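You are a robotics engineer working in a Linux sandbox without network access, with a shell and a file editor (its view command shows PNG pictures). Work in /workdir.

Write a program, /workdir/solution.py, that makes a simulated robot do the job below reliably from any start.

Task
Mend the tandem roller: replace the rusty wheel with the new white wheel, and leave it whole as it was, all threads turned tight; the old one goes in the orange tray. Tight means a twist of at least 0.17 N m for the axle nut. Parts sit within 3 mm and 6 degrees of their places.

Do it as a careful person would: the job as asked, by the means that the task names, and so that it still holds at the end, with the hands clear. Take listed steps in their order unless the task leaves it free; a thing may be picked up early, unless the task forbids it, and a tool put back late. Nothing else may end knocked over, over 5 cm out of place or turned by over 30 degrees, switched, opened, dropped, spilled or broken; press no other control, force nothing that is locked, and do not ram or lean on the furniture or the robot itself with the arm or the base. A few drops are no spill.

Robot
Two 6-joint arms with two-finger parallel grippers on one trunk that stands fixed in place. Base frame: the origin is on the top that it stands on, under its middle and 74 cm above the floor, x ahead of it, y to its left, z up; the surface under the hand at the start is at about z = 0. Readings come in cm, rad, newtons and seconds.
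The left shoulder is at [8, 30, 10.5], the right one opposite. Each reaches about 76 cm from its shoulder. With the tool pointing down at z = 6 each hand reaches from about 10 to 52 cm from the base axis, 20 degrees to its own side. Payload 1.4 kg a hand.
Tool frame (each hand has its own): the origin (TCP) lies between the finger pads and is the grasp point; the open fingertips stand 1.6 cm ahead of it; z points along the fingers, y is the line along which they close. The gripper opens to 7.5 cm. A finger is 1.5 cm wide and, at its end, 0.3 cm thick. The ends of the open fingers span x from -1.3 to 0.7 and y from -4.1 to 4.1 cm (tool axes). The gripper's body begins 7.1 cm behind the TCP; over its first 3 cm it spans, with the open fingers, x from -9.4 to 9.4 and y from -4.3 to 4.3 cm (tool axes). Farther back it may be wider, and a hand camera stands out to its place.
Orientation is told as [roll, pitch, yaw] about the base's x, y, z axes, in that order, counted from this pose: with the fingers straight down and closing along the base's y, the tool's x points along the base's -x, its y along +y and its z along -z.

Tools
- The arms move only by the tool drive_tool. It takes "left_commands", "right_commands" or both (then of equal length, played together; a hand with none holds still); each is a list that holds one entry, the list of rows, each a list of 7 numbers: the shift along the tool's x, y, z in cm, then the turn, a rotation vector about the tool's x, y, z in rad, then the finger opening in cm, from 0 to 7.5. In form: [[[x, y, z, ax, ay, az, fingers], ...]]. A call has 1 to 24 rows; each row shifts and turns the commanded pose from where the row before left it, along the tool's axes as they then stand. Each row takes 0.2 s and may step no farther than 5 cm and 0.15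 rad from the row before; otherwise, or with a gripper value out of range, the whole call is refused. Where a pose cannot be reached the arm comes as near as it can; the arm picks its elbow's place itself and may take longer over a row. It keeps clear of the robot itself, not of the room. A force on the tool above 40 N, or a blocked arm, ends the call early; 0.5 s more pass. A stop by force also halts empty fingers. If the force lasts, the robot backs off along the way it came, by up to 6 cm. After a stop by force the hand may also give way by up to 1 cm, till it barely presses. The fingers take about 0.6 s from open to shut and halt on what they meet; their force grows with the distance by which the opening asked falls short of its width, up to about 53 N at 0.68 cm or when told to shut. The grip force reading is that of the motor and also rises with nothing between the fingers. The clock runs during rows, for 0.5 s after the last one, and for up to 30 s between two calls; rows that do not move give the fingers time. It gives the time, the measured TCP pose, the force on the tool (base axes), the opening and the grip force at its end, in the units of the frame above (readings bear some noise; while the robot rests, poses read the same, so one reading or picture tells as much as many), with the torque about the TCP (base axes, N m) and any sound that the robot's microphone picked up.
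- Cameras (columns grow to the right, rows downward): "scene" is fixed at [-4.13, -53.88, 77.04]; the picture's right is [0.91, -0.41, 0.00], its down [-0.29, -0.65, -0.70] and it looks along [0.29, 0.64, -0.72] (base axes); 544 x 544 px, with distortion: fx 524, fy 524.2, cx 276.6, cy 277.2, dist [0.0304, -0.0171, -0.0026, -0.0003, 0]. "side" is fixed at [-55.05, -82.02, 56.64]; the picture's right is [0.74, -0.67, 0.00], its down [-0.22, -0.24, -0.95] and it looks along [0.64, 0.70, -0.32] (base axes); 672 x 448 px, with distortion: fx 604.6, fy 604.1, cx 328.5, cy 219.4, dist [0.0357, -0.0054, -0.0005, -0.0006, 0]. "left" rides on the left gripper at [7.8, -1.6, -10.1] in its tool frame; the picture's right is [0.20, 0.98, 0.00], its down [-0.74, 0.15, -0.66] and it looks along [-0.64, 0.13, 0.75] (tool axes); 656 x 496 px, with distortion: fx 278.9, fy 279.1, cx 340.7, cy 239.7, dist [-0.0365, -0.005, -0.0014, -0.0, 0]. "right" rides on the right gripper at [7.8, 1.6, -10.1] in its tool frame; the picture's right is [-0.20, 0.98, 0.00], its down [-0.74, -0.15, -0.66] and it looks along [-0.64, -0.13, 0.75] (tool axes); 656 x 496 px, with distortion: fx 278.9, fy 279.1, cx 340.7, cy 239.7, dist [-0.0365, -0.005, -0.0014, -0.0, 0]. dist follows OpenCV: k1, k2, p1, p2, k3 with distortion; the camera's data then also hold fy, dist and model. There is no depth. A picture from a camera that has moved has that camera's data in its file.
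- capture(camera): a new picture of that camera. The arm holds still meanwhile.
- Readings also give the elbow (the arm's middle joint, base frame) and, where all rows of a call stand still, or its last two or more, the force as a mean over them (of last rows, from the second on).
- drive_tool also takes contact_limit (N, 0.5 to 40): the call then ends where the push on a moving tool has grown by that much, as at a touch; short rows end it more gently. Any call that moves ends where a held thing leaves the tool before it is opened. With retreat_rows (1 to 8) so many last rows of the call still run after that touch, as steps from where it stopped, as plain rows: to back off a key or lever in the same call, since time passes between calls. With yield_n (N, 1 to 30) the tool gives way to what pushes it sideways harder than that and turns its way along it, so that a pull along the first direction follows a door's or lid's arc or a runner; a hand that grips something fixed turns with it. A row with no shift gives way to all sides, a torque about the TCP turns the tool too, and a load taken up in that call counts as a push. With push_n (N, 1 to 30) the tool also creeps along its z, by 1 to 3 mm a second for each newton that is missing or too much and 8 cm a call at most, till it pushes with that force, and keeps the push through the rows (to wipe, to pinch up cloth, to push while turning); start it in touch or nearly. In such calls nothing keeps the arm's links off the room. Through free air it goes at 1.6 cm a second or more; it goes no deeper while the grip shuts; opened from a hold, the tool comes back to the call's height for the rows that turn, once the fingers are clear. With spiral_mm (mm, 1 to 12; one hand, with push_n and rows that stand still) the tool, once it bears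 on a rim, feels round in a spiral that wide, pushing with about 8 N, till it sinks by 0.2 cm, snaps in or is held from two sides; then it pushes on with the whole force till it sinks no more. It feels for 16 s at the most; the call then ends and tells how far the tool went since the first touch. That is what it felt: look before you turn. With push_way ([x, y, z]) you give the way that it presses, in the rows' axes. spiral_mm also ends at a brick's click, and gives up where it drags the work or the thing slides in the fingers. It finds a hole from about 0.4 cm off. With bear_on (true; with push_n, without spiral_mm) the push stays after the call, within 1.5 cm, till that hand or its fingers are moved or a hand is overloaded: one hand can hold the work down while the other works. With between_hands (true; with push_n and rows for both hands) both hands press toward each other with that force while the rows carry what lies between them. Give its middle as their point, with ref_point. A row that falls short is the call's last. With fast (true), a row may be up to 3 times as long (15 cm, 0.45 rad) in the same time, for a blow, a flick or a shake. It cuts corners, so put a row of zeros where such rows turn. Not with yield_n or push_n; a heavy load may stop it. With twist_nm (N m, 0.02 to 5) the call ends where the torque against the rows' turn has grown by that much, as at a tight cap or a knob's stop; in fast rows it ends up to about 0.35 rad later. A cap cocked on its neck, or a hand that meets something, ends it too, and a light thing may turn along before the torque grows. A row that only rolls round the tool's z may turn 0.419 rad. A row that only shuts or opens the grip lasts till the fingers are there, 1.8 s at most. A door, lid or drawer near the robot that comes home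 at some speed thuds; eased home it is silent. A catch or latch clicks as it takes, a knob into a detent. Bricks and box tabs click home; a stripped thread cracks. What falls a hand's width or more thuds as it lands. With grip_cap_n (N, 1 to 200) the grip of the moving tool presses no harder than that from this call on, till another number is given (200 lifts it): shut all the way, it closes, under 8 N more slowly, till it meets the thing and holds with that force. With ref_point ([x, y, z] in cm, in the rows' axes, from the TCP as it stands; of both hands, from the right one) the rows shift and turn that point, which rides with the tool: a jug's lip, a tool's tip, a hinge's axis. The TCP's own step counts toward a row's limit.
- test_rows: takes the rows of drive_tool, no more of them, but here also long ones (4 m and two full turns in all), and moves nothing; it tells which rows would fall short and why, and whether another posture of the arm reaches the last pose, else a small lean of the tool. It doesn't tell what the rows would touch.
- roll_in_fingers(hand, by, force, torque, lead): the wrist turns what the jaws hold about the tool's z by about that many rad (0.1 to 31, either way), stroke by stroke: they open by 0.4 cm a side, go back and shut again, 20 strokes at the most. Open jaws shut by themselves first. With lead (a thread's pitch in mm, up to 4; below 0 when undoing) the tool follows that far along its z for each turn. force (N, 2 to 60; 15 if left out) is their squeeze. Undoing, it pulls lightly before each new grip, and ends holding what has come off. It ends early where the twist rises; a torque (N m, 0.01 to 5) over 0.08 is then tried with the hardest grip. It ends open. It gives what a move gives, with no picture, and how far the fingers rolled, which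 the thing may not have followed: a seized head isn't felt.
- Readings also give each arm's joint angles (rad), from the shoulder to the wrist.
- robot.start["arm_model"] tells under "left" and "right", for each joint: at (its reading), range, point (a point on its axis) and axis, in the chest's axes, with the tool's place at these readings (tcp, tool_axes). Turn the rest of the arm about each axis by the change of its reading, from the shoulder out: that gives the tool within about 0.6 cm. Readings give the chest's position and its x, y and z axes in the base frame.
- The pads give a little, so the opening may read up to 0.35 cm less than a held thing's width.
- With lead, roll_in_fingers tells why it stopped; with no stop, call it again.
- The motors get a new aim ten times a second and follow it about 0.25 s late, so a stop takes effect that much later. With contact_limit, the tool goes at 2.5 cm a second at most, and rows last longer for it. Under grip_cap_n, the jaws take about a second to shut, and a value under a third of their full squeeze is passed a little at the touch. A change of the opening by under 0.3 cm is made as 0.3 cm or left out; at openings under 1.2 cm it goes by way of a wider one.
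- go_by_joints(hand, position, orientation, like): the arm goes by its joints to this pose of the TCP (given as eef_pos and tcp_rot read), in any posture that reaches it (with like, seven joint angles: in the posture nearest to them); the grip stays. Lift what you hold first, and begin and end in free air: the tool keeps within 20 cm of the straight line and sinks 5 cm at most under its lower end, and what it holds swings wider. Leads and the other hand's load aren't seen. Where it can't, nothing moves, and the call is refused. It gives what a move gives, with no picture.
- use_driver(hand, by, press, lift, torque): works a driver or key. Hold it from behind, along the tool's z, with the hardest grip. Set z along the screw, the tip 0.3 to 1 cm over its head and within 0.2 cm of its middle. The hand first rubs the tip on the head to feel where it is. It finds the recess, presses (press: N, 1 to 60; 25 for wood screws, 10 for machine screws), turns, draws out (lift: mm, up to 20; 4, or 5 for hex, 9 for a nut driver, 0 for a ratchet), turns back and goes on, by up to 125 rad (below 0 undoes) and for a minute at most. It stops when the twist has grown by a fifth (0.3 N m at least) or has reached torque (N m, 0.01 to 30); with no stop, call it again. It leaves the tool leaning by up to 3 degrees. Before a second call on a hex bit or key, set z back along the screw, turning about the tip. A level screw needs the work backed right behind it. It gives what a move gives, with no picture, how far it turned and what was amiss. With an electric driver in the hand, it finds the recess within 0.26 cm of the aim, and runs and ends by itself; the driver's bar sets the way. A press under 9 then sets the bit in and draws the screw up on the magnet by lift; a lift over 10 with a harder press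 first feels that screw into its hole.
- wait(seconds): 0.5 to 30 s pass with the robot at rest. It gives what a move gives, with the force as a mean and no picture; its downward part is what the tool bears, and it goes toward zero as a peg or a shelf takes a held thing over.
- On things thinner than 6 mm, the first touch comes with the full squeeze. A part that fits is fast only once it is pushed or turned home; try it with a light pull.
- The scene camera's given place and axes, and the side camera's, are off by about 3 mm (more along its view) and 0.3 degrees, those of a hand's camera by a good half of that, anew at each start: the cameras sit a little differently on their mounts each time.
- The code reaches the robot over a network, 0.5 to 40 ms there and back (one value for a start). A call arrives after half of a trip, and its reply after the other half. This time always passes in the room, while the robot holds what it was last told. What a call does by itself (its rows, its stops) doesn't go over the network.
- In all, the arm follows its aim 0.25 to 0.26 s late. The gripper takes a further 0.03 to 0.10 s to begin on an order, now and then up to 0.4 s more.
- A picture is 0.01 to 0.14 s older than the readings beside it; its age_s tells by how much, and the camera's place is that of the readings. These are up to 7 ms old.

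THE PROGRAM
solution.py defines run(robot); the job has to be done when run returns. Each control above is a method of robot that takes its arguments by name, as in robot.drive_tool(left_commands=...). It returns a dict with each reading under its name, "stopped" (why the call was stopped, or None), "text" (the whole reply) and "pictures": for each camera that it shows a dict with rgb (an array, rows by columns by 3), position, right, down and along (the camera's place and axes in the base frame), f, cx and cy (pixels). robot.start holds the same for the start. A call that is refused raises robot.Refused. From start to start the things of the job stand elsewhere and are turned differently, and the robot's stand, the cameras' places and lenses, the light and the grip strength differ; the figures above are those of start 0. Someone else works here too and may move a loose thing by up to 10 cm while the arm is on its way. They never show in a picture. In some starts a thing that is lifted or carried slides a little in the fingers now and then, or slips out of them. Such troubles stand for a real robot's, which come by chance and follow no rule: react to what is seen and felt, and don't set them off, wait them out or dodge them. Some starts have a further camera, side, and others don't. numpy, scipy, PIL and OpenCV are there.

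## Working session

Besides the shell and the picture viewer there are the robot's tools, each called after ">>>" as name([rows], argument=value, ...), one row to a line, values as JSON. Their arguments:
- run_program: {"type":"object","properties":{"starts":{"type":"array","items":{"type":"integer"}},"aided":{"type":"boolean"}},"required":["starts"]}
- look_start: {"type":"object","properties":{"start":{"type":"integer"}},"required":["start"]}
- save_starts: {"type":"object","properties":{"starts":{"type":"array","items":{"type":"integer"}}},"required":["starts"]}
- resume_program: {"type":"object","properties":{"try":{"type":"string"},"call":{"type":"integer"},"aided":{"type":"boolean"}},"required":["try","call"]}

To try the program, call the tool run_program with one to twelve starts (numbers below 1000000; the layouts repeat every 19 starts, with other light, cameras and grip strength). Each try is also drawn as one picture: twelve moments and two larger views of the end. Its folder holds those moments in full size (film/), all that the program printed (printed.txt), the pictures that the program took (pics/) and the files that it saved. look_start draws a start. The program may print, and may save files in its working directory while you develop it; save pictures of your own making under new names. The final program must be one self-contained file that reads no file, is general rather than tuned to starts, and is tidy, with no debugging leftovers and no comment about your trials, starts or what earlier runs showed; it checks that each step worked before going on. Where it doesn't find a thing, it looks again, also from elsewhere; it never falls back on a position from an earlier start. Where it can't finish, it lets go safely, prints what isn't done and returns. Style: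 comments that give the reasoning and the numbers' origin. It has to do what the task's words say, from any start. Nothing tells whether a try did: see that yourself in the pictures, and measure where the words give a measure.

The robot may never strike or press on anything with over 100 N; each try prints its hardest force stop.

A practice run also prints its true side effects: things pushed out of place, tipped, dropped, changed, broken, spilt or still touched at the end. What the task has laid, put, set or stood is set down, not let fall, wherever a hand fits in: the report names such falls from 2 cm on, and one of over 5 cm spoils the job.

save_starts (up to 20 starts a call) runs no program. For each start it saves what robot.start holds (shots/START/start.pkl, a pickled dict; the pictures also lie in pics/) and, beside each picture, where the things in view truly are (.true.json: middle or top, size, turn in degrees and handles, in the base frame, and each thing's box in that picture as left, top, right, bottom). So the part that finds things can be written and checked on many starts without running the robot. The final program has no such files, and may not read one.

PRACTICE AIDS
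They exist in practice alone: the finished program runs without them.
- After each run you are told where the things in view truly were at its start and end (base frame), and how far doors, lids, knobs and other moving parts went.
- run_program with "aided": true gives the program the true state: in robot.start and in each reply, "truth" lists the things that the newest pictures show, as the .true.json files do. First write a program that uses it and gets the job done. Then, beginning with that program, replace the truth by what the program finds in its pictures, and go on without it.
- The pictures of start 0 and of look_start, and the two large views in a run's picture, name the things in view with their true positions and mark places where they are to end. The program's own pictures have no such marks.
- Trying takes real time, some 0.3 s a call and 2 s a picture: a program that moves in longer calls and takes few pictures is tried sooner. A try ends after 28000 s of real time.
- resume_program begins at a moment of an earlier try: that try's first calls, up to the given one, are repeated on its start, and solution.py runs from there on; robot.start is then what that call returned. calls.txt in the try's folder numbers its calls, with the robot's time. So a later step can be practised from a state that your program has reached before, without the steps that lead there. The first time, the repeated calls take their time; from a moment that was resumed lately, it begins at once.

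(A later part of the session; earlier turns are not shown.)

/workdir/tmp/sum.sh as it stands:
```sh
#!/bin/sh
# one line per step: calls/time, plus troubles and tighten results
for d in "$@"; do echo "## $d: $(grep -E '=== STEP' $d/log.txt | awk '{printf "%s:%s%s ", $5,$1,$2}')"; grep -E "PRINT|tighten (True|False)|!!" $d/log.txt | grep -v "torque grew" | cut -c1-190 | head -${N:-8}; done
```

>>> run_program(starts=[200,201,202,203,204,205,206,207,208,209,210,211], aided=true)

```text
start 200: the program ran to its end; ended at 667 s after 341 calls; force stops 0; side effects: none; picture: runs/034_start200/film.png
truly, at the start (base frame, cm): white wheel middle [37.8, 9.6, 2.4], turned -90.0 degrees; white wheel middle [25.5, 11.7, 0.8], turned 63.0 degrees; side plate middle [38.5, 6.0, 4.1], turned -90.0 degrees; axle nut middle [37.8, 9.6, 4.2], turned -90.0 degrees; axle nut middle [37.8, 2.4, 4.2], turned -90.0 degrees; rusty wheel middle [37.8, 2.4, 2.4], turned -90.0 degrees; orange tray top [37.8, -17.5, 0.4], turned -90.0 degrees; plate gasket middle [40.8, -38.5, 2.0], turned 0.0 degrees; orange tray middle [37.8, -17.5, 1.5], turned -90.0 degrees; parts board middle [38.8, -41.5, 0.9], turned -90.0 degrees; plate nut middle [27.0, -35.7, 1.5], turned -90.0 degrees; backplate middle [40.8, -45.7, 2.1], turned 0.0 degrees; leaflet middle [56.1, 17.3, 13.3], turned -91.0 degrees; plate nut middle [27.0, -41.3, 1.5], turned -90.0 degrees; thumb turn middle [27.0, -47.1, 1.9], turned -90.0 degrees; door offcut middle [42.8, -64.0, 3.2], turned -90.0 degrees
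truly, at the end (base frame, cm): white wheel middle [37.8, 9.6, 2.4], turned -90.0 degrees; white wheel middle [37.8, 2.4, 2.4], turned 167.0 degrees; side plate middle [38.4, 6.0, 4.1], turned -90.0 degrees; axle nut middle [37.8, 9.6, 4.2], turned -39.0 degrees; axle nut middle [37.8, 2.4, 4.2], turned 2.0 degrees; rusty wheel middle [37.7, -17.6, 1.2], turned -15.0 degrees; orange tray top [37.8, -17.5, 0.4], turned -90.0 degrees; plate gasket middle [40.8, -38.5, 2.0], turned 0.0 degrees; orange tray middle [37.8, -17.5, 1.5], turned -90.0 degrees; parts board middle [38.8, -41.5, 0.9], turned -90.0 degrees; plate nut middle [27.0, -35.7, 1.5], turned -90.0 degrees; backplate middle [40.8, -45.7, 2.1], turned 0.0 degrees; plate nut middle [27.0, -41.3, 1.5], turned -90.0 degrees; leaflet middle [56.1, 17.3, 13.3], turned -91.0 degrees; thumb turn middle [27.0, -47.1, 1.9], turned -90.0 degrees; door offcut middle [42.8, -64.0, 3.2], turned -90.0 degrees
done

start 201: the program ran to its end; ended at 653 s after 337 calls; force stops 0; side effects: none; picture: runs/034_start201/film.png
truly, at the start (base frame, cm): white wheel middle [32.8, 14.6, 2.4], turned -90.0 degrees; white wheel middle [21.5, 8.7, 0.8], turned -63.0 degrees; side plate middle [33.5, 11.0, 4.1], turned -90.0 degrees; axle nut middle [32.8, 14.6, 4.2], turned -90.0 degrees; axle nut middle [32.8, 7.4, 4.2], turned -90.0 degrees; rusty wheel middle [32.8, 7.4, 2.4], turned -90.0 degrees; orange tray top [32.8, -12.5, 0.4], turned -90.0 degrees; plate gasket middle [35.8, -33.5, 2.0], turned 0.0 degrees; parts board middle [33.8, -36.5, 0.9], turned -90.0 degrees; backplate middle [35.8, -40.7, 2.1], turned 0.0 degrees; plate nut middle [22.0, -30.7, 1.5], turned -90.0 degrees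; orange tray middle [32.8, -12.5, 1.5], turned -90.0 degrees; plate nut middle [22.0, -36.3, 1.5], turned -90.0 degrees; leaflet middle [55.9, 14.2, 13.3], turned -84.0 degrees; thumb turn middle [22.0, -42.1, 1.9], turned -90.0 degrees; door offcut middle [37.8, -59.0, 3.2], turned -90.0 degrees
truly, at the end (base frame, cm): white wheel middle [32.8, 14.6, 2.4], turned -90.0 degrees; white wheel middle [32.8, 7.4, 2.4], turned 15.0 degrees; side plate middle [33.5, 11.0, 4.1], turned -90.0 degrees; axle nut middle [32.8, 14.6, 4.2], turned 143.0 degrees; axle nut middle [32.8, 7.4, 4.2], turned -17.0 degrees; rusty wheel middle [32.7, -12.7, 1.2], turned 0.0 degrees; orange tray top [32.8, -12.5, 0.4], turned -90.0 degrees; plate gasket middle [35.8, -33.5, 2.0], turned 0.0 degrees; parts board middle [33.8, -36.5, 0.9], turned -90.0 degrees; backplate middle [35.8, -40.7, 2.1], turned 0.0 degrees; plate nut middle [22.0, -30.7, 1.5], turned -90.0 degrees; orange tray middle [32.8, -12.5, 1.5], turned -90.0 degrees; plate nut middle [22.0, -36.3, 1.5], turned -90.0 degrees; leaflet middle [55.9, 14.2, 13.3], turned -84.0 degrees; thumb turn middle [22.0, -42.1, 1.9], turned -90.0 degrees; door offcut middle [37.8, -59.0, 3.2], turned -90.0 degrees
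Trouble: the left hand stopped in row 8 (left hand): the held thing left the tool; the commanded pose is now the measure
done

start 202: the program ran to its end; ended at 420 s after 201 calls; force stops 0; side effects: none; picture: runs/034_start202/film.png
truly, at the start (base frame, cm): white wheel middle [32.8, 14.6, 2.4], turned -90.0 degrees; white wheel middle [17.8, 8.9, 0.8], turned 7.0 degrees; side plate middle [33.5, 11.0, 4.1], turned -90.0 degrees; axle nut middle [32.8, 14.6, 4.2], turned -90.0 degrees; axle nut middle [32.8, 7.4, 4.2], turned -90.0 degrees; rusty wheel middle [32.8, 7.4, 2.4], turned -90.0 degrees; orange tray top [32.8, -12.5, 0.4], turned -90.0 degrees; plate gasket middle [35.8, -33.5, 2.0], turned 0.0 degrees; leaflet middle [52.4, 20.5, 13.3], turned -75.0 degrees; parts board middle [33.8, -36.5, 0.9], turned -90.0 degrees; backplate middle [35.8, -40.7, 2.1], turned 0.0 degrees; plate nut middle [22.0, -30.7, 1.5], turned -90.0 degrees; orange tray middle [32.8, -12.5, 1.5], turned -90.0 degrees; plate nut middle [22.0, -36.3, 1.5], turned -90.0 degrees; thumb turn middle [22.0, -42.1, 1.9], turned -90.0 degrees; door offcut middle [37.8, -59.0, 3.2], turned -90.0 degrees
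truly, at the end (base frame, cm): white wheel middle [32.8, 14.6, 2.4], turned -90.0 degrees; white wheel middle [32.8, 7.4, 2.4], turned 10.0 degrees; side plate middle [25.9, 20.4, 1.4], turned -95.0 degrees; axle nut middle [22.3, 15.9, 0.7], turned -38.0 degrees; axle nut middle [23.4, 5.3, 0.7], turned -47.0 degrees; rusty wheel middle [32.8, -12.5, 1.2], turned 0.0 degrees; orange tray top [32.8, -12.5, 0.4], turned -90.0 degrees; plate gasket middle [35.8, -33.5, 2.0], turned 0.0 degrees; parts board middle [33.8, -36.5, 0.9], turned -90.0 degrees; backplate middle [35.8, -40.7, 2.1], turned 0.0 degrees; plate nut middle [22.0, -30.7, 1.5], turned -90.0 degrees; orange tray middle [32.8, -12.5, 1.5], turned -90.0 degrees; plate nut middle [22.0, -36.3, 1.5], turned -90.0 degrees; leaflet middle [52.4, 20.5, 13.3], turned -75.0 degrees; thumb turn middle [22.0, -42.1, 1.9], turned -90.0 degrees; door offcut middle [37.8, -59.0, 3.2], turned -90.0 degrees
Trouble: the left hand stopped in row 7 (left hand): the held thing left the tool; the commanded pose is now the measure
Trouble: the side plate is not between the fingers.
Trouble: no hand can take the side plate where it lies.
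Trouble: no hand can take the side plate where it lies.
FAILED put the side plate back Trouble('no hand can take the side plate where it lies')

start 203: the program ran to its end; ended at 670 s after 329 calls; force stops 0; side effects: none; picture: runs/034_start203/film.png
truly, at the start (base frame, cm): white wheel middle [27.8, 4.6, 2.4], turned -90.0 degrees; white wheel middle [19.9, 23.0, 0.8], turned -100.0 degrees; side plate middle [28.5, 1.0, 4.1], turned -90.0 degrees; axle nut middle [27.8, 4.6, 4.2], turned -90.0 degrees; axle nut middle [27.8, -2.6, 4.2], turned -90.0 degrees; rusty wheel middle [27.8, -2.6, 2.4], turned -90.0 degrees; orange tray top [27.8, -22.5, 0.4], turned -90.0 degrees; orange tray middle [27.8, -22.5, 1.5], turned -90.0 degrees; plate gasket middle [30.8, -43.5, 2.0], turned 0.0 degrees; parts board middle [28.8, -46.5, 0.9], turned -90.0 degrees; backplate middle [30.8, -50.7, 2.1], turned 0.0 degrees; plate nut middle [17.0, -40.7, 1.5], turned -90.0 degrees; leaflet middle [51.2, -0.5, 13.3], turned -93.0 degrees; door offcut middle [32.8, -69.0, 3.2], turned -90.0 degrees; leaflet middle [53.9, -69.0, 13.3], turned -90.0 degrees
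truly, at the end (base frame, cm): white wheel middle [27.8, 4.6, 2.4], turned -90.0 degrees; white wheel middle [27.8, -2.5, 2.4], turned -175.0 degrees; side plate middle [28.6, 1.0, 4.1], turned -90.0 degrees; axle nut middle [27.8, 4.6, 4.2], turned 8.0 degrees; axle nut middle [27.8, -2.6, 4.2], turned -56.0 degrees; rusty wheel middle [27.8, -22.5, 1.2], turned -135.0 degrees; orange tray top [27.8, -22.5, 0.4], turned -90.0 degrees; orange tray middle [27.8, -22.5, 1.5], turned -90.0 degrees; plate gasket middle [30.8, -43.5, 2.0], turned 0.0 degrees; parts board middle [28.8, -46.5, 0.9], turned -90.0 degrees; backplate middle [30.8, -50.7, 2.1], turned 0.0 degrees; plate nut middle [17.0, -40.7, 1.5], turned -90.0 degrees; leaflet middle [51.2, -0.5, 13.3], turned -93.0 degrees; door offcut middle [32.8, -69.0, 3.2], turned -90.0 degrees; leaflet middle [53.9, -69.0, 13.3], turned -90.0 degrees
done

start 204: the program ran to its end; ended at 638 s after 321 calls; force stops 0; side effects: none; picture: runs/034_start204/film.png
truly, at the start (base frame, cm): white wheel middle [27.8, 9.6, 2.4], turned -90.0 degrees; white wheel middle [22.0, 30.0, 0.8], turned -60.0 degrees; side plate middle [28.5, 6.0, 4.1], turned -90.0 degrees; axle nut middle [27.8, 9.6, 4.2], turned -90.0 degrees; axle nut middle [27.8, 2.4, 4.2], turned -90.0 degrees; rusty wheel middle [27.8, 2.4, 2.4], turned -90.0 degrees; orange tray top [27.8, -17.5, 0.4], turned -90.0 degrees; plate gasket middle [30.8, -38.5, 2.0], turned 0.0 degrees; parts board middle [28.8, -41.5, 0.9], turned -90.0 degrees; orange tray middle [27.8, -17.5, 1.5], turned -90.0 degrees; backplate middle [30.8, -45.7, 2.1], turned 0.0 degrees; plate nut middle [17.0, -35.7, 1.5], turned -90.0 degrees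; thumb turn middle [17.0, -47.1, 1.9], turned -90.0 degrees; leaflet middle [47.6, 3.3, 13.3], turned -90.0 degrees; door offcut middle [32.8, -64.0, 3.2], turned -90.0 degrees; leaflet middle [53.9, -64.0, 13.3], turned -90.0 degrees
truly, at the end (base frame, cm): white wheel middle [27.8, 9.6, 2.4], turned -90.0 degrees; white wheel middle [27.8, 2.4, 2.4], turned -165.0 degrees; side plate middle [28.5, 6.0, 4.1], turned -90.0 degrees; axle nut middle [27.8, 9.6, 4.2], turned 133.0 degrees; axle nut middle [27.8, 2.4, 4.2], turned -75.0 degrees; rusty wheel middle [27.5, -17.9, 1.2], turned -120.0 degrees; orange tray top [27.8, -17.5, 0.4], turned -90.0 degrees; plate gasket middle [30.8, -38.5, 2.0], turned 0.0 degrees; parts board middle [28.8, -41.5, 0.9], turned -90.0 degrees; backplate middle [30.8, -45.7, 2.1], turned 0.0 degrees; orange tray middle [27.8, -17.5, 1.5], turned -90.0 degrees; plate nut middle [17.0, -35.7, 1.5], turned -90.0 degrees; leaflet middle [47.6, 3.3, 13.3], turned -90.0 degrees; thumb turn middle [17.0, -47.1, 1.9], turned -90.0 degrees; leaflet middle [53.9, -64.0, 13.3], turned -90.0 degrees; door offcut middle [32.8, -64.0, 3.2], turned -90.0 degrees
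done

start 205: the program ran to its end; ended at 687 s after 362 calls; force stops 0; side effects: none; picture: runs/034_start205/film.png
truly, at the start (base frame, cm): white wheel middle [32.8, 4.6, 2.4], turned -90.0 degrees; white wheel middle [25.5, -7.5, 0.8], turned -108.0 degrees; side plate middle [33.5, 1.0, 4.1], turned -90.0 degrees; axle nut middle [32.8, 4.6, 4.2], turned -90.0 degrees; axle nut middle [32.8, -2.6, 4.2], turned -90.0 degrees; rusty wheel middle [32.8, -2.6, 2.4], turned -90.0 degrees; orange tray top [32.8, -22.5, 0.4], turned -90.0 degrees; orange tray middle [32.8, -22.5, 1.5], turned -90.0 degrees; plate gasket middle [35.8, -43.5, 2.0], turned 0.0 degrees; parts board middle [33.8, -46.5, 0.9], turned -90.0 degrees; plate nut middle [22.0, -40.7, 1.5], turned -90.0 degrees; backplate middle [35.8, -50.7, 2.1], turned 0.0 degrees; leaflet middle [54.8, 9.5, 13.3], turned -89.0 degrees; thumb turn middle [22.0, -52.1, 1.9], turned -90.0 degrees; door offcut middle [37.8, -69.0, 3.2], turned -90.0 degrees; leaflet middle [58.9, -69.0, 13.3], turned -90.0 degrees
truly, at the end (base frame, cm): white wheel middle [32.8, 4.6, 2.4], turned -90.0 degrees; white wheel middle [32.8, -2.6, 2.4], turned -17.0 degrees; side plate middle [33.6, 0.9, 4.1], turned -90.0 degrees; axle nut middle [32.8, 4.6, 4.2], turned -37.0 degrees; axle nut middle [32.8, -2.6, 4.2], turned 55.0 degrees; rusty wheel middle [33.0, -22.5, 1.2], turned -165.0 degrees; orange tray top [32.8, -22.5, 0.4], turned -90.0 degrees; orange tray middle [32.8, -22.5, 1.5], turned -90.0 degrees; plate gasket middle [35.8, -43.5, 2.0], turned 0.0 degrees; parts board middle [33.8, -46.5, 0.9], turned -90.0 degrees; backplate middle [35.8, -50.7, 2.1], turned 0.0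 degrees; plate nut middle [22.0, -40.7, 1.5], turned -90.0 degrees; leaflet middle [54.8, 9.5, 13.3], turned -89.0 degrees; thumb turn middle [22.0, -52.1, 1.9], turned -90.0 degrees; door offcut middle [37.8, -69.0, 3.2], turned -90.0 degrees; leaflet middle [58.9, -69.0, 13.3], turned -90.0 degrees
Trouble: the fingers met something on their way down.
done

start 206: the program ran to its end; ended at 648 s after 371 calls; force stops 0; side effects: none; picture: runs/034_start206/film.png
truly, at the start (base frame, cm): white wheel middle [27.8, 4.6, 2.4], turned -90.0 degrees; white wheel middle [11.0, 7.1, 0.8], turned -127.0 degrees; side plate middle [28.5, 1.0, 4.1], turned -90.0 degrees; axle nut middle [27.8, 4.6, 4.2], turned -90.0 degrees; axle nut middle [27.8, -2.6, 4.2], turned -90.0 degrees; rusty wheel middle [27.8, -2.6, 2.4], turned -90.0 degrees; orange tray top [27.8, -22.5, 0.4], turned -90.0 degrees; orange tray middle [27.8, -22.5, 1.5], turned -90.0 degrees; plate gasket middle [30.8, -43.5, 2.0], turned 0.0 degrees; parts board middle [28.8, -46.5, 0.9], turned -90.0 degrees; backplate middle [30.8, -50.7, 2.1], turned 0.0 degrees; plate nut middle [17.0, -40.7, 1.5], turned -90.0 degrees; leaflet middle [51.0, 0.0, 13.3], turned -91.0 degrees; thumb turn middle [17.0, -52.1, 1.9], turned -90.0 degrees; door offcut middle [32.8, -69.0, 3.2], turned -90.0 degrees; leaflet middle [53.9, -69.0, 13.3], turned -90.0 degrees
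truly, at the end (base frame, cm): white wheel middle [27.8, 4.6, 2.4], turned -90.0 degrees; white wheel middle [27.8, -2.6, 2.4], turned -127.0 degrees; side plate middle [28.5, 1.0, 4.1], turned -90.0 degrees; axle nut middle [27.8, 4.6, 4.2], turned -3.0 degrees; axle nut middle [27.8, -2.6, 4.8], turned -91.0 degrees; rusty wheel middle [27.6, -22.7, 1.2], turned -165.0 degrees; orange tray top [27.8, -22.5, 0.4], turned -90.0 degrees; orange tray middle [27.8, -22.5, 1.5], turned -90.0 degrees; leaflet middle [51.0, 0.0, 13.3], turned -91.0 degrees; plate nut middle [17.0, -40.7, 1.5], turned -90.0 degrees; plate gasket middle [30.8, -43.5, 2.0], turned 0.0 degrees; parts board middle [28.8, -46.5, 0.9], turned -90.0 degrees
Trouble: the fingers met something on their way down.
Trouble: the left hand stopped in row 3 (left hand): the held thing left the tool; the commanded pose is now the measure
Trouble: the fingers met something on their way down.
Trouble: the fingers met something on their way down.
FAILED tighten the second nut Trouble('the fingers met something on their way down')

start 207: the program ran to its end; ended at 666 s after 347 calls; force stops 0; side effects: none; picture: runs/034_start207/film.png
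truly, at the start (base frame, cm): white wheel middle [37.8, 9.6, 2.4], turned -90.0 degrees; white wheel middle [21.5, 18.6, 0.8], turned 46.0 degrees; side plate middle [38.5, 6.0, 4.1], turned -90.0 degrees; axle nut middle [37.8, 9.6, 4.2], turned -90.0 degrees; axle nut middle [37.8, 2.4, 4.2], turned -90.0 degrees; rusty wheel middle [37.8, 2.4, 2.4], turned -90.0 degrees; orange tray top [37.8, -17.5, 0.4], turned -90.0 degrees; plate gasket middle [40.8, -38.5, 2.0], turned 0.0 degrees; orange tray middle [37.8, -17.5, 1.5], turned -90.0 degrees; parts board middle [38.8, -41.5, 0.9], turned -90.0 degrees; plate nut middle [27.0, -35.7, 1.5], turned -90.0 degrees; backplate middle [40.8, -45.7, 2.1], turned 0.0 degrees; plate nut middle [27.0, -41.3, 1.5], turned -90.0 degrees; thumb turn middle [27.0, -47.1, 1.9], turned -90.0 degrees; leaflet middle [62.1, 10.3, 13.3], turned -94.0 degrees; door offcut middle [42.8, -64.0, 3.2], turned -90.0 degrees
truly, at the end (base frame, cm): white wheel middle [37.8, 9.6, 2.4], turned -90.0 degrees; white wheel middle [37.8, 2.4, 2.4], turned 121.0 degrees; side plate middle [38.5, 5.9, 4.1], turned -90.0 degrees; axle nut middle [37.8, 9.6, 4.2], turned -42.0 degrees; axle nut middle [37.8, 2.4, 4.2], turned 15.0 degrees; rusty wheel middle [37.8, -17.6, 1.2], turned -15.0 degrees; orange tray top [37.8, -17.5, 0.4], turned -90.0 degrees; plate gasket middle [40.8, -38.5, 2.0], turned 0.0 degrees; orange tray middle [37.8, -17.5, 1.5], turned -90.0 degrees; parts board middle [38.8, -41.5, 0.9], turned -90.0 degrees; plate nut middle [27.0, -35.7, 1.5], turned -90.0 degrees; backplate middle [40.8, -45.7, 2.1], turned 0.0 degrees; plate nut middle [27.0, -41.3, 1.5], turned -90.0 degrees; thumb turn middle [27.0,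 -47.1, 1.9], turned -90.0 degrees; leaflet middle [62.1, 10.3, 13.3], turned -94.0 degrees; door offcut middle [42.8, -64.0, 3.2], turned -90.0 degrees
done

start 208: the program ran to its end; ended at 648 s after 321 calls; force stops 0; side effects: none; picture: runs/034_start208/film.png
truly, at the start (base frame, cm): white wheel middle [27.8, 9.6, 2.4], turned -90.0 degrees; white wheel middle [16.4, 13.4, 0.8], turned -51.0 degrees; side plate middle [28.5, 6.0, 4.1], turned -90.0 degrees; axle nut middle [27.8, 9.6, 4.2], turned -90.0 degrees; axle nut middle [27.8, 2.4, 4.2], turned -90.0 degrees; rusty wheel middle [27.8, 2.4, 2.4], turned -90.0 degrees; orange tray top [27.8, -17.5, 0.4], turned -90.0 degrees; plate gasket middle [30.8, -38.5, 2.0], turned 0.0 degrees; parts board middle [28.8, -41.5, 0.9], turned -90.0 degrees; orange tray middle [27.8, -17.5, 1.5], turned -90.0 degrees; backplate middle [30.8, -45.7, 2.1], turned 0.0 degrees; leaflet middle [48.8, 16.1, 13.3], turned -75.0 degrees; plate nut middle [17.0, -35.7, 1.5], turned -90.0 degrees; door offcut middle [32.8, -64.0, 3.2], turned -90.0 degrees; leaflet middle [53.9, -64.0, 13.3], turned -90.0 degrees
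truly, at the end (base frame, cm): white wheel middle [27.8, 9.6, 2.4], turned -90.0 degrees; white wheel middle [27.8, 2.4, 2.4], turned -81.0 degrees; side plate middle [28.5, 6.0, 4.1], turned -90.0 degrees; axle nut middle [27.8, 9.6, 4.2], turned -18.0 degrees; axle nut middle [27.8, 2.4, 4.2], turned 32.0 degrees; rusty wheel middle [27.8, -17.6, 1.2], turned -120.0 degrees; orange tray top [27.8, -17.5, 0.4], turned -90.0 degrees; plate gasket middle [30.8, -38.5, 2.0], turned 0.0 degrees; orange tray middle [27.8, -17.5, 1.5], turned -90.0 degrees; parts board middle [28.8, -41.5, 0.9], turned -90.0 degrees; backplate middle [30.8, -45.7, 2.1], turned 0.0 degrees; leaflet middle [48.8, 16.1, 13.3], turned -75.0 degrees; plate nut middle [17.0, -35.7, 1.5], turned -90.0 degrees; door offcut middle [32.8, -64.0, 3.2], turned -90.0 degrees; leaflet middle [53.9, -64.0, 13.3], turned -90.0 degrees
done

start 209: the program ran to its end; ended at 313 s after 160 calls; force stops 0; side effects: none; picture: runs/034_start209/film.png
truly, at the start (base frame, cm): white wheel middle [32.8, 4.6, 2.4], turned -90.0 degrees; white wheel middle [18.0, 23.2, 0.8], turned -49.0 degrees; side plate middle [33.5, 1.0, 4.1], turned -90.0 degrees; axle nut middle [32.8, 4.6, 4.2], turned -90.0 degrees; axle nut middle [32.8, -2.6, 4.2], turned -90.0 degrees; rusty wheel middle [32.8, -2.6, 2.4], turned -90.0 degrees; orange tray top [32.8, -22.5, 0.4], turned -90.0 degrees; orange tray middle [32.8, -22.5, 1.5], turned -90.0 degrees; plate gasket middle [35.8, -43.5, 2.0], turned 0.0 degrees; parts board middle [33.8, -46.5, 0.9], turned -90.0 degrees; plate nut middle [22.0, -40.7, 1.5], turned -90.0 degrees; backplate middle [35.8, -50.7, 2.1], turned 0.0 degrees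; plate nut middle [22.0, -46.3, 1.5], turned -90.0 degrees; leaflet middle [59.7, 1.9, 13.3], turned -90.0 degrees; door offcut middle [37.8, -69.0, 3.2], turned -90.0 degrees; leaflet middle [58.9, -69.0, 13.3], turned -90.0 degrees
truly, at the end (base frame, cm): white wheel middle [32.8, 4.6, 2.4], turned -90.0 degrees; white wheel middle [18.0, 23.2, 0.8], turned -49.0 degrees; side plate middle [17.2, 3.8, 0.8], turned -90.0 degrees; axle nut middle [23.9, 5.4, 0.7], turned -31.0 degrees; axle nut middle [23.8, -8.4, 0.7], turned -9.0 degrees; rusty wheel middle [32.5, -22.6, 1.2], turned -136.0 degrees; orange tray top [32.8, -22.5, 0.4], turned -90.0 degrees; orange tray middle [32.8, -22.5, 1.5], turned -90.0 degrees; plate nut middle [22.0, -40.7, 1.5], turned -90.0 degrees; plate gasket middle [35.8, -43.5, 2.0], turned 0.0 degrees; parts board middle [33.8, -46.5, 0.9], turned -90.0 degrees; plate nut middle [22.0, -46.3, 1.5], turned -90.0 degrees; backplate middle [35.8, -50.7, 2.1], turned 0.0 degrees; thumb turn middle [22.0, -52.1, 1.9], turned -90.0 degrees; leaflet middle [59.7, 1.9, 13.3], turned -90.0 degrees
Trouble: no hand can take the new white wheel where it lies.
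Trouble: no hand can take the new white wheel where it lies.
Trouble: no hand can take the new white wheel where it lies.
Trouble: no hand can take the new white wheel where it lies.
FAILED put the new wheel on Trouble('no hand can take the new white wheel where it lies')

start 210: the program ran to its end; ended at 679 s after 358 calls; force stops 0; side effects: none; picture: runs/034_start210/film.png
truly, at the start (base frame, cm): white wheel middle [37.8, 9.6, 2.4], turned -90.0 degrees; white wheel middle [26.7, 9.3, 0.8], turned -147.0 degrees; side plate middle [38.5, 6.0, 4.1], turned -90.0 degrees; axle nut middle [37.8, 9.6, 4.2], turned -90.0 degrees; axle nut middle [37.8, 2.4, 4.2], turned -90.0 degrees; rusty wheel middle [37.8, 2.4, 2.4], turned -90.0 degrees; orange tray top [37.8, -17.5, 0.4], turned -90.0 degrees; plate gasket middle [40.8, -38.5, 2.0], turned 0.0 degrees; orange tray middle [37.8, -17.5, 1.5], turned -90.0 degrees; parts board middle [38.8, -41.5, 0.9], turned -90.0 degrees; plate nut middle [27.0, -35.7, 1.5], turned -90.0 degrees; backplate middle [40.8, -45.7, 2.1], turned 0.0 degrees; plate nut middle [27.0, -41.3, 1.5], turned -90.0 degrees; thumb turn middle [27.0, -47.1, 1.9], turned -90.0 degrees; leaflet middle [61.5, -1.4, 13.3], turned -91.0 degrees; door offcut middle [42.8, -64.0, 3.2], turned -90.0 degrees
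truly, at the end (base frame, cm): white wheel middle [37.8, 9.6, 2.4], turned -90.0 degrees; white wheel middle [37.8, 2.4, 2.4], turned 63.0 degrees; side plate middle [38.5, 6.1, 4.1], turned -89.0 degrees; axle nut middle [37.8, 9.6, 4.2], turned -101.0 degrees; axle nut middle [37.8, 2.4, 4.2], turned 17.0 degrees; rusty wheel middle [37.9, -17.4, 1.2], turned -14.0 degrees; orange tray top [37.8, -17.5, 0.4], turned -90.0 degrees; plate gasket middle [40.8, -38.5, 2.0], turned 0.0 degrees; orange tray middle [37.8, -17.5, 1.5], turned -90.0 degrees; parts board middle [38.8, -41.5, 0.9], turned -90.0 degrees; plate nut middle [27.0, -35.7, 1.5], turned -90.0 degrees; backplate middle [40.8, -45.7, 2.1], turned 0.0 degrees; plate nut middle [27.0, -41.3, 1.5], turned -90.0 degrees; thumb turn middle [27.0, -47.1, 1.9], turned -90.0 degrees; leaflet middle [61.5, -1.4, 13.3], turned -91.0 degrees; door offcut middle [42.8, -64.0, 3.2], turned -90.0 degrees
Trouble: the fingers met something on their way down.
Trouble: the fingers do not fit round the side plate.
done

start 211: the program ran to its end; ended at 741 s after 415 calls; force stops 0; side effects: none; picture: runs/034_start211/film.png
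truly, at the start (base frame, cm): white wheel middle [27.8, 4.6, 2.4], turned -90.0 degrees; white wheel middle [12.4, 9.2, 0.8], turned 175.0 degrees; side plate middle [28.5, 1.0, 4.1], turned -90.0 degrees; axle nut middle [27.8, 4.6, 4.2], turned -90.0 degrees; axle nut middle [27.8, -2.6, 4.2], turned -90.0 degrees; rusty wheel middle [27.8, -2.6, 2.4], turned -90.0 degrees; orange tray top [27.8, -22.5, 0.4], turned -90.0 degrees; orange tray middle [27.8, -22.5, 1.5], turned -90.0 degrees; leaflet middle [50.8, 13.8, 13.3], turned -90.0 degrees; plate gasket middle [30.8, -43.5, 2.0], turned 0.0 degrees; parts board middle [28.8, -46.5, 0.9], turned -90.0 degrees; backplate middle [30.8, -50.7, 2.1], turned 0.0 degrees; plate nut middle [17.0, -40.7, 1.5], turned -90.0 degrees; door offcut middle [32.8, -69.0, 3.2], turned -90.0 degrees; leaflet middle [53.9, -69.0, 13.3], turned -90.0 degrees
truly, at the end (base frame, cm): white wheel middle [27.8, 4.6, 2.4], turned -90.0 degrees; white wheel middle [27.8, -2.6, 2.4], turned 131.0 degrees; side plate middle [28.5, 1.0, 4.1], turned -90.0 degrees; axle nut middle [27.8, 4.6, 4.2], turned -33.0 degrees; axle nut middle [27.8, -2.6, 4.2], turned -50.0 degrees; rusty wheel middle [27.8, -22.6, 1.2], turned -136.0 degrees; orange tray top [27.8, -22.5, 0.4], turned -90.0 degrees; orange tray middle [27.8, -22.5, 1.5], turned -90.0 degrees; leaflet middle [50.8, 13.8, 13.3], turned -90.0 degrees; plate gasket middle [30.8, -43.5, 2.0], turned 0.0 degrees; parts board middle [28.8, -46.5, 0.9], turned -90.0 degrees; backplate middle [30.8, -50.7, 2.1], turned 0.0 degrees; plate nut middle [17.0, -40.7, 1.5], turned -90.0 degrees; leaflet middle [53.9, -69.0, 13.3], turned -90.0 degrees; door offcut middle [32.8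, -69.0, 3.2], turned -90.0 degrees
Trouble: there is no free place for the side plate.
done
```

```bash
cd /workdir; N=12 sh tmp/sum.sh runs/034_start* | grep -v "^##" | cut -c1-150 | head -70; tail -32 runs/034_start209/log.txt | cut -c1-170 | head -22
```

```text
[281 521s] tighten True [0.   0.12 0.18 0.23 0.32 0.3 ]
[338 660s] tighten True [0.   0.31 0.32]
[341 666s] PRINT done
[151 298s] !! ['stopped in row 8 (left hand): the held thing left the tool; the commanded pose is now the measured one']
[152 299s] PRINT Trouble: the left hand stopped in row 8 (left hand): the held thing left the tool; the commanded pose is now the measured one.
[267 502s] tighten True [0.   0.19 0.22 0.26 0.34 0.34]
[334 647s] tighten True [0.   0.18 0.22 0.29 0.34]
[337 653s] PRINT done
[99 243s] !! ['stopped in row 7 (left hand): the held thing left the tool; the commanded pose is now the measured one']
[100 244s] PRINT Trouble: the left hand stopped in row 7 (left hand): the held thing left the tool; the commanded pose is now the measured one.
[117 280s] PRINT Trouble: the side plate is not between the fingers.
[195 415s] PRINT Trouble: no hand can take the side plate where it lies.
[196 416s] PRINT Trouble: no hand can take the side plate where it lies.
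[197 416s] PRINT Trouble: no hand can take the side plate where it lies.
[198 417s] PRINT Trouble: no hand can take the side plate where it lies.
[199 418s] PRINT Trouble: no hand can take the side plate where it lies.
[200 419s] PRINT Trouble: no hand can take the side plate where it lies.
[201 420s] PRINT FAILED put the side plate back Trouble('no hand can take the side plate where it lies')
[256 503s] tighten True [0.   0.2  0.28 0.32]
[326 664s] tighten True [0.   0.22 0.29 0.38]
[329 670s] PRINT done
[259 482s] tighten True [0.   0.24 0.29 0.32]
[318 632s] tighten True [0.   0.18 0.28 0.3 ]
[321 638s] PRINT done
[68 153s] PRINT Trouble: the fingers met something on their way down.
[276 520s] tighten True [0.   0.24 0.27 0.27]
[359 681s] tighten True [0.   0.3  0.37]
[362 687s] PRINT done
[68 163s] PRINT Trouble: the fingers met something on their way down.
[199 382s] !! ['stopped in row 3 (left hand): the held thing left the tool; the commanded pose is now the measured one']
[200 383s] PRINT Trouble: the left hand stopped in row 3 (left hand): the held thing left the tool; the commanded pose is now the measured one.
[300 567s] tighten True [0.   0.14 0.1  0.17 0.21 0.26 0.28 0.35]
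[333 606s] PRINT Trouble: the fingers met something on their way down.
[345 618s] PRINT Trouble: the fingers met something on their way down.
[351 624s] PRINT Trouble: the fingers met something on their way down.
[357 631s] PRINT Trouble: the fingers met something on their way down.
[363 638s] PRINT Trouble: the fingers met something on their way down.
[369 645s] PRINT Trouble: the fingers met something on their way down.
[371 648s] PRINT FAILED tighten the second nut Trouble('the fingers met something on their way down')
[274 517s] tighten True [0.   0.25 0.19 0.16 0.23 0.29 0.31]
[344 660s] tighten True [0.   0.16 0.25 0.28 0.3 ]
[347 666s] PRINT done
[263 499s] tighten True [0.   0.26 0.31 0.32]
[318 642s] tighten True [0.   0.25 0.29 0.32]
[321 648s] PRINT done
[154 301s] PRINT Trouble: no hand can take the new white wheel where it lies.
[155 303s] PRINT Trouble: no hand can take the new white wheel where it lies.
[156 305s] PRINT Trouble: no hand can take the new white wheel where it lies.
[157 307s] PRINT Trouble: no hand can take the new white wheel where it lies.
[158 309s] PRINT Trouble: no hand can take the new white wheel where it lies.
[159 311s] PRINT Trouble: no hand can take the new white wheel where it lies.
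[160 313s] PRINT FAILED put the new wheel on Trouble('no hand can take the new white wheel where it lies')
[12 16s] PRINT Trouble: the fingers met something on their way down.
[121 258s] PRINT Trouble: the fingers do not fit round the side plate.
[299 543s] tighten True [0.   0.17 0.18 0.14 0.22 0.29 0.32]
[355 673s] tighten True [0.   0.17 0.24 0.33 0.34]
[358 679s] PRINT done
[107 254s] PRINT Trouble: there is no free place for the side plate.
[291 539s] tighten True [0.   0.11 0.11 0.17 0.23 0.22 0.27 0.35]
[392 694s] tighten False [0.   0.02 0.04 0.02 0.01 0.01 0.03 0.03 0.01 0.03 0.02 0.03 0.04 0.02 0.05 0.05 0.02]
[412 734s] tighten True [0.   0.2  0.19 0.17 0.17 0.27 0.35]
[415 741s] PRINT done
[158 309s] PRINT Trouble: no hand can take the new white wheel where it lies.
[158 309s] RECOVER right None
[159 311s]    jaws 7.5 [ -0.47 -23.59   4.77] yaw 15 tilt 0.4 w 7.51 g 0.1 F [0.9, -0.2, -1.6] T 0.02
[159 311s] PRINT Trouble: no hand can take the new white wheel where it lies.
[159 311s] RECOVER right None
[160 313s]    jaws 7.5 [ -0.45 -23.58   4.79] yaw 15 tilt 0.4 w 7.51 g 0.1 F [0.9, 0.3, -1.8] T 0.0
[160 313s] Traceback (most recent call last):
  File "/workdir/src/dev.py", line 104, in run
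    job.persist(*steps[i][1:])
    ~~~~~~~~~~~^^^^^^^^^^^^^^^
  File "/workdir/src/sol.py", line 1345, in persist
    return step(*args)
  File "/workdir/src/sol.py", line 1576, in fit_spare
    self.move(self.spare, self.roller.seat(self.rusty_side, WHEEL_SEAT))
    ~~~~~~~~~^^^^^^^^^^^^^^^^^^^^^^^^^^^^^^^^^^^^^^^^^^^^^^^^^^^^^^^^^^^
  File "/workdir/src/sol.py", line 1358, in move
    arm = self.take(part, target)
  File "/workdir/src/sol.py", line 1161, in take
    arm, held = self.search(part, lambda: self.approach(part, target))
                ~~~~~~~~~~~^^^^^^^^^^^^^^^^^^^^^^^^^^^^^^^^^^^^^^^^^^^
  File "/workdir/src/sol.py", line 1063, in search
    found, last, tried = thing.pose is not None and confirm(), thing.pose, []
```

```bash
cd /workdir; awk -F'[][ ]' '$2>=92 && $2<=135' runs/034_start202/log.txt | cut -c1-185 | head -75
```

```text
[92 237s]    settle 0.9 calls 1
[93 238s]    jaws 0 [2.64 0.06 5.28] yaw -90 tilt 0.1 w 0.33 g 51.7 F [-1.7, 2.4, 0.2] T 0.0
[94 240s]    travel [2.64 0.06 7.76] -> [2.65 0.11 7.18] yaw -90 tilt 0.6 w 0.33 g 52.4 F [0.0, 0.3, -5.0] T 0.02
[95 240s]    travel [2.64 0.06 8.06] -> [ 2.76 -0.03  7.73] yaw -90 tilt 0.4 w 0.33 g 52.0 F [1.9, -0.8, -3.9] T -0.01
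[96 240s] look left 66 1.0 corr [ 0.01  0.05 -0.11] [0.  0.  0.1] at [2.76 0.02 7.61] yaw -90 tilt 0.4 w 0.33
[96 240s]    held side plate 91 1.0 [ 0.15 -0.2   5.65] tilt 0.3 yaw -0.0 [-0.22 -2.6   1.97] x [-0.07  0.01 -0.04 -0.   -0.01  0.  ] true [ 0.1 -0.1  5.7] tilt 0 yaw -90.0
[97 240s] overview scene
[98 240s] look left 65 1.0 corr [0.   0.01 0.  ] [-0.  0. -0.] at [2.76 0.03 7.61] yaw -90 tilt 0.4 w 0.33
[98 240s] spot side plate [-4.97 23.91  0.  ]
[98 240s] go left [-2.36 24.13  1.97] -90 tilt 0
[99 243s] !! ['stopped in row 7 (left hand): the held thing left the tool; the commanded pose is now the measured one']
[100 244s] PRINT Trouble: the left hand stopped in row 7 (left hand): the held thing left the tool; the commanded pose is now the measured one.
[100 244s] RECOVER left side plate
[101 245s]    jaws 2.18 [ 0.52 11.46  7.62] yaw -90 tilt 0.4 w 2.18 g 0.1 F [-0.3, -0.3, -0.7] T 0.0
[102 246s]    travel [ 0.52 11.46 10.06] -> [ 0.67 11.39 10.33] yaw -90 tilt 0.3 w 2.18 g 0.1 F [0.4, -0.6, -2.2] T -0.02
[102 246s] go left [-4.96 12.07  9.  ] -16 tilt 0
[104 250s] look left 110 0.75 corr [-0.04  0.01  0.22] [-0.1 -0.4 -0.4] at [-4.93 12.07  9.39] yaw -16 tilt 0.4 w 7.47
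[104 250s]    NOT1 side plate 25 0.2 [-1.67 11.45  3.27] tilt 0.5 yaw -1.8 0.23 true [-7.6  9.4  0. ] tilt 17 yaw -95.0
[104 250s]    seen77 side plate 99 0.66 [-7.7   9.31  1.43] tilt 1.7 yaw -5.5 0.98 true [-7.6  9.4  0. ] tilt 17 yaw -95.0
[104 250s]    seen264 side plate 104 0.69 [-7.65  9.83  1.43] tilt 2.0 yaw -5.5 0.98 true [-7.6  9.4  0. ] tilt 17 yaw -95.0
[104 250s] go left [-5.1   9.06  3.53] -95 tilt 0
[106 260s] look left 105 0.81 corr [ 0.1   0.17 -0.06] [0.1 0.  0.5] at [-5.06  9.1   5.59] yaw -95 tilt 0.6 w 2.15
[106 260s]    seen1 side plate 70 0.64 [-7.56  8.96  1.07] tilt 0.7 yaw -5.5 0.99 true [-7.6  9.4  0. ] tilt 17 yaw -95.0
[106 260s]    seen77 side plate 78 0.67 [-7.5   9.66  1.07] tilt 1.0 yaw -5.5 0.99 true [-7.6  9.4  0. ] tilt 17 yaw -95.0
[106 260s]    seen264 side plate 82 0.74 [-7.23  9.53  1.42] tilt 22.9 yaw -4.9 0.95 true [-7.6  9.4  0. ] tilt 17 yaw -95.0
[106 260s] go left [-4.9   9.41  3.17] -96 tilt 0
[108 267s] look left 103 0.8 corr [-0.11 -0.2  -0.01] [-0.1  0.2 -0.3] at [-5.1   9.15  5.39] yaw -96 tilt 0.3 w 2.15
[108 267s]    seen1 side plate 76 0.67 [-7.5   9.53  0.94] tilt 1.2 yaw -5.6 0.99 true [-7.6  9.4  0. ] tilt 17 yaw -95.0
[108 267s]    seen63 side plate 76 0.67 [-7.5   9.53  0.94] tilt 1.2 yaw -5.6 0.99 true [-7.6  9.4  0. ] tilt 17 yaw -95.0
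[108 267s]    seen216 side plate 77 0.77 [-7.29  9.14  1.95] tilt 31.5 yaw -5.5 0.96 true [-7.6  9.4  0. ] tilt 17 yaw -95.0
[109 274s]    travel [-6.14  9.13  5.39] -> [-6.24  9.04  5.57] yaw -95 tilt 31.1 w 2.15 g 0.1 F [2.7, -0.4, 1.7] T -0.09
[110 274s]    travel [-6.14  9.13  5.25] -> [-6.38  9.26  4.83] yaw -96 tilt 30.4 w 2.15 g 0.1 F [0.1, 0.5, 2.3] T -0.05
[116 279s]    settle 0.6 calls 6
[117 280s]    jaws 0 [-6.16  9.16  5.17] yaw -96 tilt 31.2 w 0.0 g 35.7 F [0.3, 0.3, 1.2] T 0.01
[117 280s] PRINT Trouble: the side plate is not between the fingers.
[117 280s] RECOVER left side plate
[118 281s]    jaws 2.18 [-6.22  9.09  5.08] yaw -97 tilt 30.9 w 2.18 g 0.0 F [0.6, 1.6, 1.5] T 0.0
[119 282s]    travel [-6.22  9.09  6.61] -> [-6.12  9.04  6.97] yaw -96 tilt 31.3 w 2.18 g 0.1 F [0.2, 0.7, -2.6] T 0.05
[119 282s] go left [-8.38  9.71  9.  ] -25 tilt 0
[120 284s]    travel [-6.12  9.04  7.52] -> [-6.07  8.92  7.82] yaw -96 tilt 31.7 w 7.51 g 0.0 F [1.4, 0.9, -2.4] T 0.01
[122 288s] look left 92 0.79 corr [0.07 0.02 0.04] [ 0.1 -0.3 -0.1] at [-8.34  9.84  8.95] yaw -24 tilt 0.4 w 7.51
[122 288s]    seen1 side plate 89 0.62 [-8.15  9.23  2.01] tilt 2.6 yaw -5.4 0.96 true [-7.6  9.4  0. ] tilt 17 yaw -95.0
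[122 288s]    seen77 side plate 94 0.65 [-8.08  9.92  1.99] tilt 2.6 yaw -5.4 0.95 true [-7.6  9.4  0. ] tilt 17 yaw -95.0
[122 288s]    seen264 side plate 91 0.64 [-8.18  9.25  2.06] tilt 2.5 yaw -5.3 0.96 true [-7.6  9.4  0. ] tilt 17 yaw -95.0
[122 288s] go left [-5.48  9.68  4.09] 85 tilt 0
[125 300s] look left 74 0.95 corr [-0.04  0.    0.05] [ 0.  -0.1  0.2] at [-5.45  9.68  6.36] yaw 85 tilt 0.2 w 2.18
[125 300s]    NOT1 side plate 21 0.2 [-7.79  9.77  1.98] tilt 0.1 yaw -6.6 0.78 true [-7.6  9.4  0. ] tilt 17 yaw -95.0
[125 300s]    NOT77 side plate 43 0.44 [-7.03  9.2   1.36] tilt 0.4 yaw -9.6 0.92 true [-7.6  9.4  0. ] tilt 17 yaw -95.0
[125 300s]    NOT264 side plate 63 0.66 [-7.01  9.13  1.75] tilt 22.5 yaw -7.4 0.89 true [-7.6  9.4  0. ] tilt 17 yaw -95.0
[126 300s] overview scene
[126 300s] go left [-8.9   8.65  9.  ] -28 tilt 0
[127 308s]    travel [-5.45  9.68  6.9 ] -> [-5.37  9.7   6.8 ] yaw 85 tilt 0.2 w 7.51 g 0.0 F [-0.4, 0.1, -1.4] T -0.03
[129 313s] look left 52 0.66 corr [ 0.07  0.09 -0.07] [0.  0.1 0.3] at [-8.89  8.75  8.77] yaw -28 tilt 0.7 w 7.51
[129 313s]    NOT1 side plate 46 0.33 [-8.16  8.18  1.63] tilt 0.4 yaw -5.4 0.92 true [-7.6  9.4  0. ] tilt 17 yaw -95.0
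[129 313s]    seen77 side plate 92 0.64 [-8.15  9.82  2.07] tilt 2.7 yaw -5.4 0.94 true [-7.6  9.4  0. ] tilt 17 yaw -95.0
[129 313s]    seen264 side plate 96 0.67 [-8.19  9.18  2.03] tilt 3.2 yaw -5.5 0.96 true [-7.6  9.4  0. ] tilt 17 yaw -95.0
[129 313s] go left [-5.56  9.57  4.17] -95 tilt 0
[131 322s] look left 111 0.85 corr [-0.05  0.01 -0.06] [-0.2  0.1 -0. ] at [-5.86  9.58  6.17] yaw -95 tilt 0.7 w 2.18
[131 322s]    NOT1 side plate 31 0.29 [-8.08  9.61  2.14] tilt 0.2 yaw -4.2 0.82 true [-7.6  9.4  0. ] tilt 17 yaw -95.0
[131 322s]    seen77 side plate 29 0.85 [ 0.58 -0.87  3.43] tilt 0.1 yaw 0.2 0.43 true [-7.6  9.4  0. ] tilt 17 yaw -95.0
[131 322s] go left [ 3.19 -0.86  5.53] -90 tilt 0
[133 326s] look left 79 1.0 corr [-0.   -0.02 -0.01] [ 0.1 -0.1  0. ] at [ 3.28 -0.91  8.06] yaw -90 tilt 0.4 w 2.18
[133 326s]    NOT1 side plate 27 0.22 [ 0.38 -0.96  3.45] tilt 0.3 yaw -0.1 0.57 true [-7.6  9.4  0. ] tilt 17 yaw -95.0
[133 326s]    NOT77 side plate 49 0.46 [-0.18 -0.53  3.36] tilt 0.8 yaw 0.5 0.63 true [-7.6  9.4  0. ] tilt 17 yaw -95.0
[133 326s]    NOT264 side plate 60 0.54 [-0.14  0.28  3.54] tilt 20.2 yaw 2.1 0.61 true [-7.6  9.4  0. ] tilt 17 yaw -95.0
[133 326s] go left [-14.75   1.74   9.  ] -53 tilt 0
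[135 336s] look left 94 0.82 corr [ 0.04  0.01 -0.07] [ 0.4 -0.   0. ] at [-14.73   1.73   8.84] yaw -53 tilt 0.3 w 7.47
[135 336s]    NOT1 side plate 31 0.23 [-12.7   -0.35   1.37] tilt 0.4 yaw -55.1 0.43 true [-7.6  9.4  0. ] tilt 17 yaw -95.0
[135 336s]    NOT77 side plate 23 0.44 [ 0.06 -0.08  3.2 ] tilt 0.6 yaw 2.3 0.67 true [-7.6  9.4  0. ] tilt 17 yaw -95.0
[135 336s]    seen264 side plate 95 0.67 [-8.11  9.09  1.4 ] tilt 10.8 yaw -6.1 0.97 true [-7.6  9.4  0. ] tilt 17 yaw -95.0
[135 336s] go left [-6.05  8.89  4.1 ] -96 tilt 11
```

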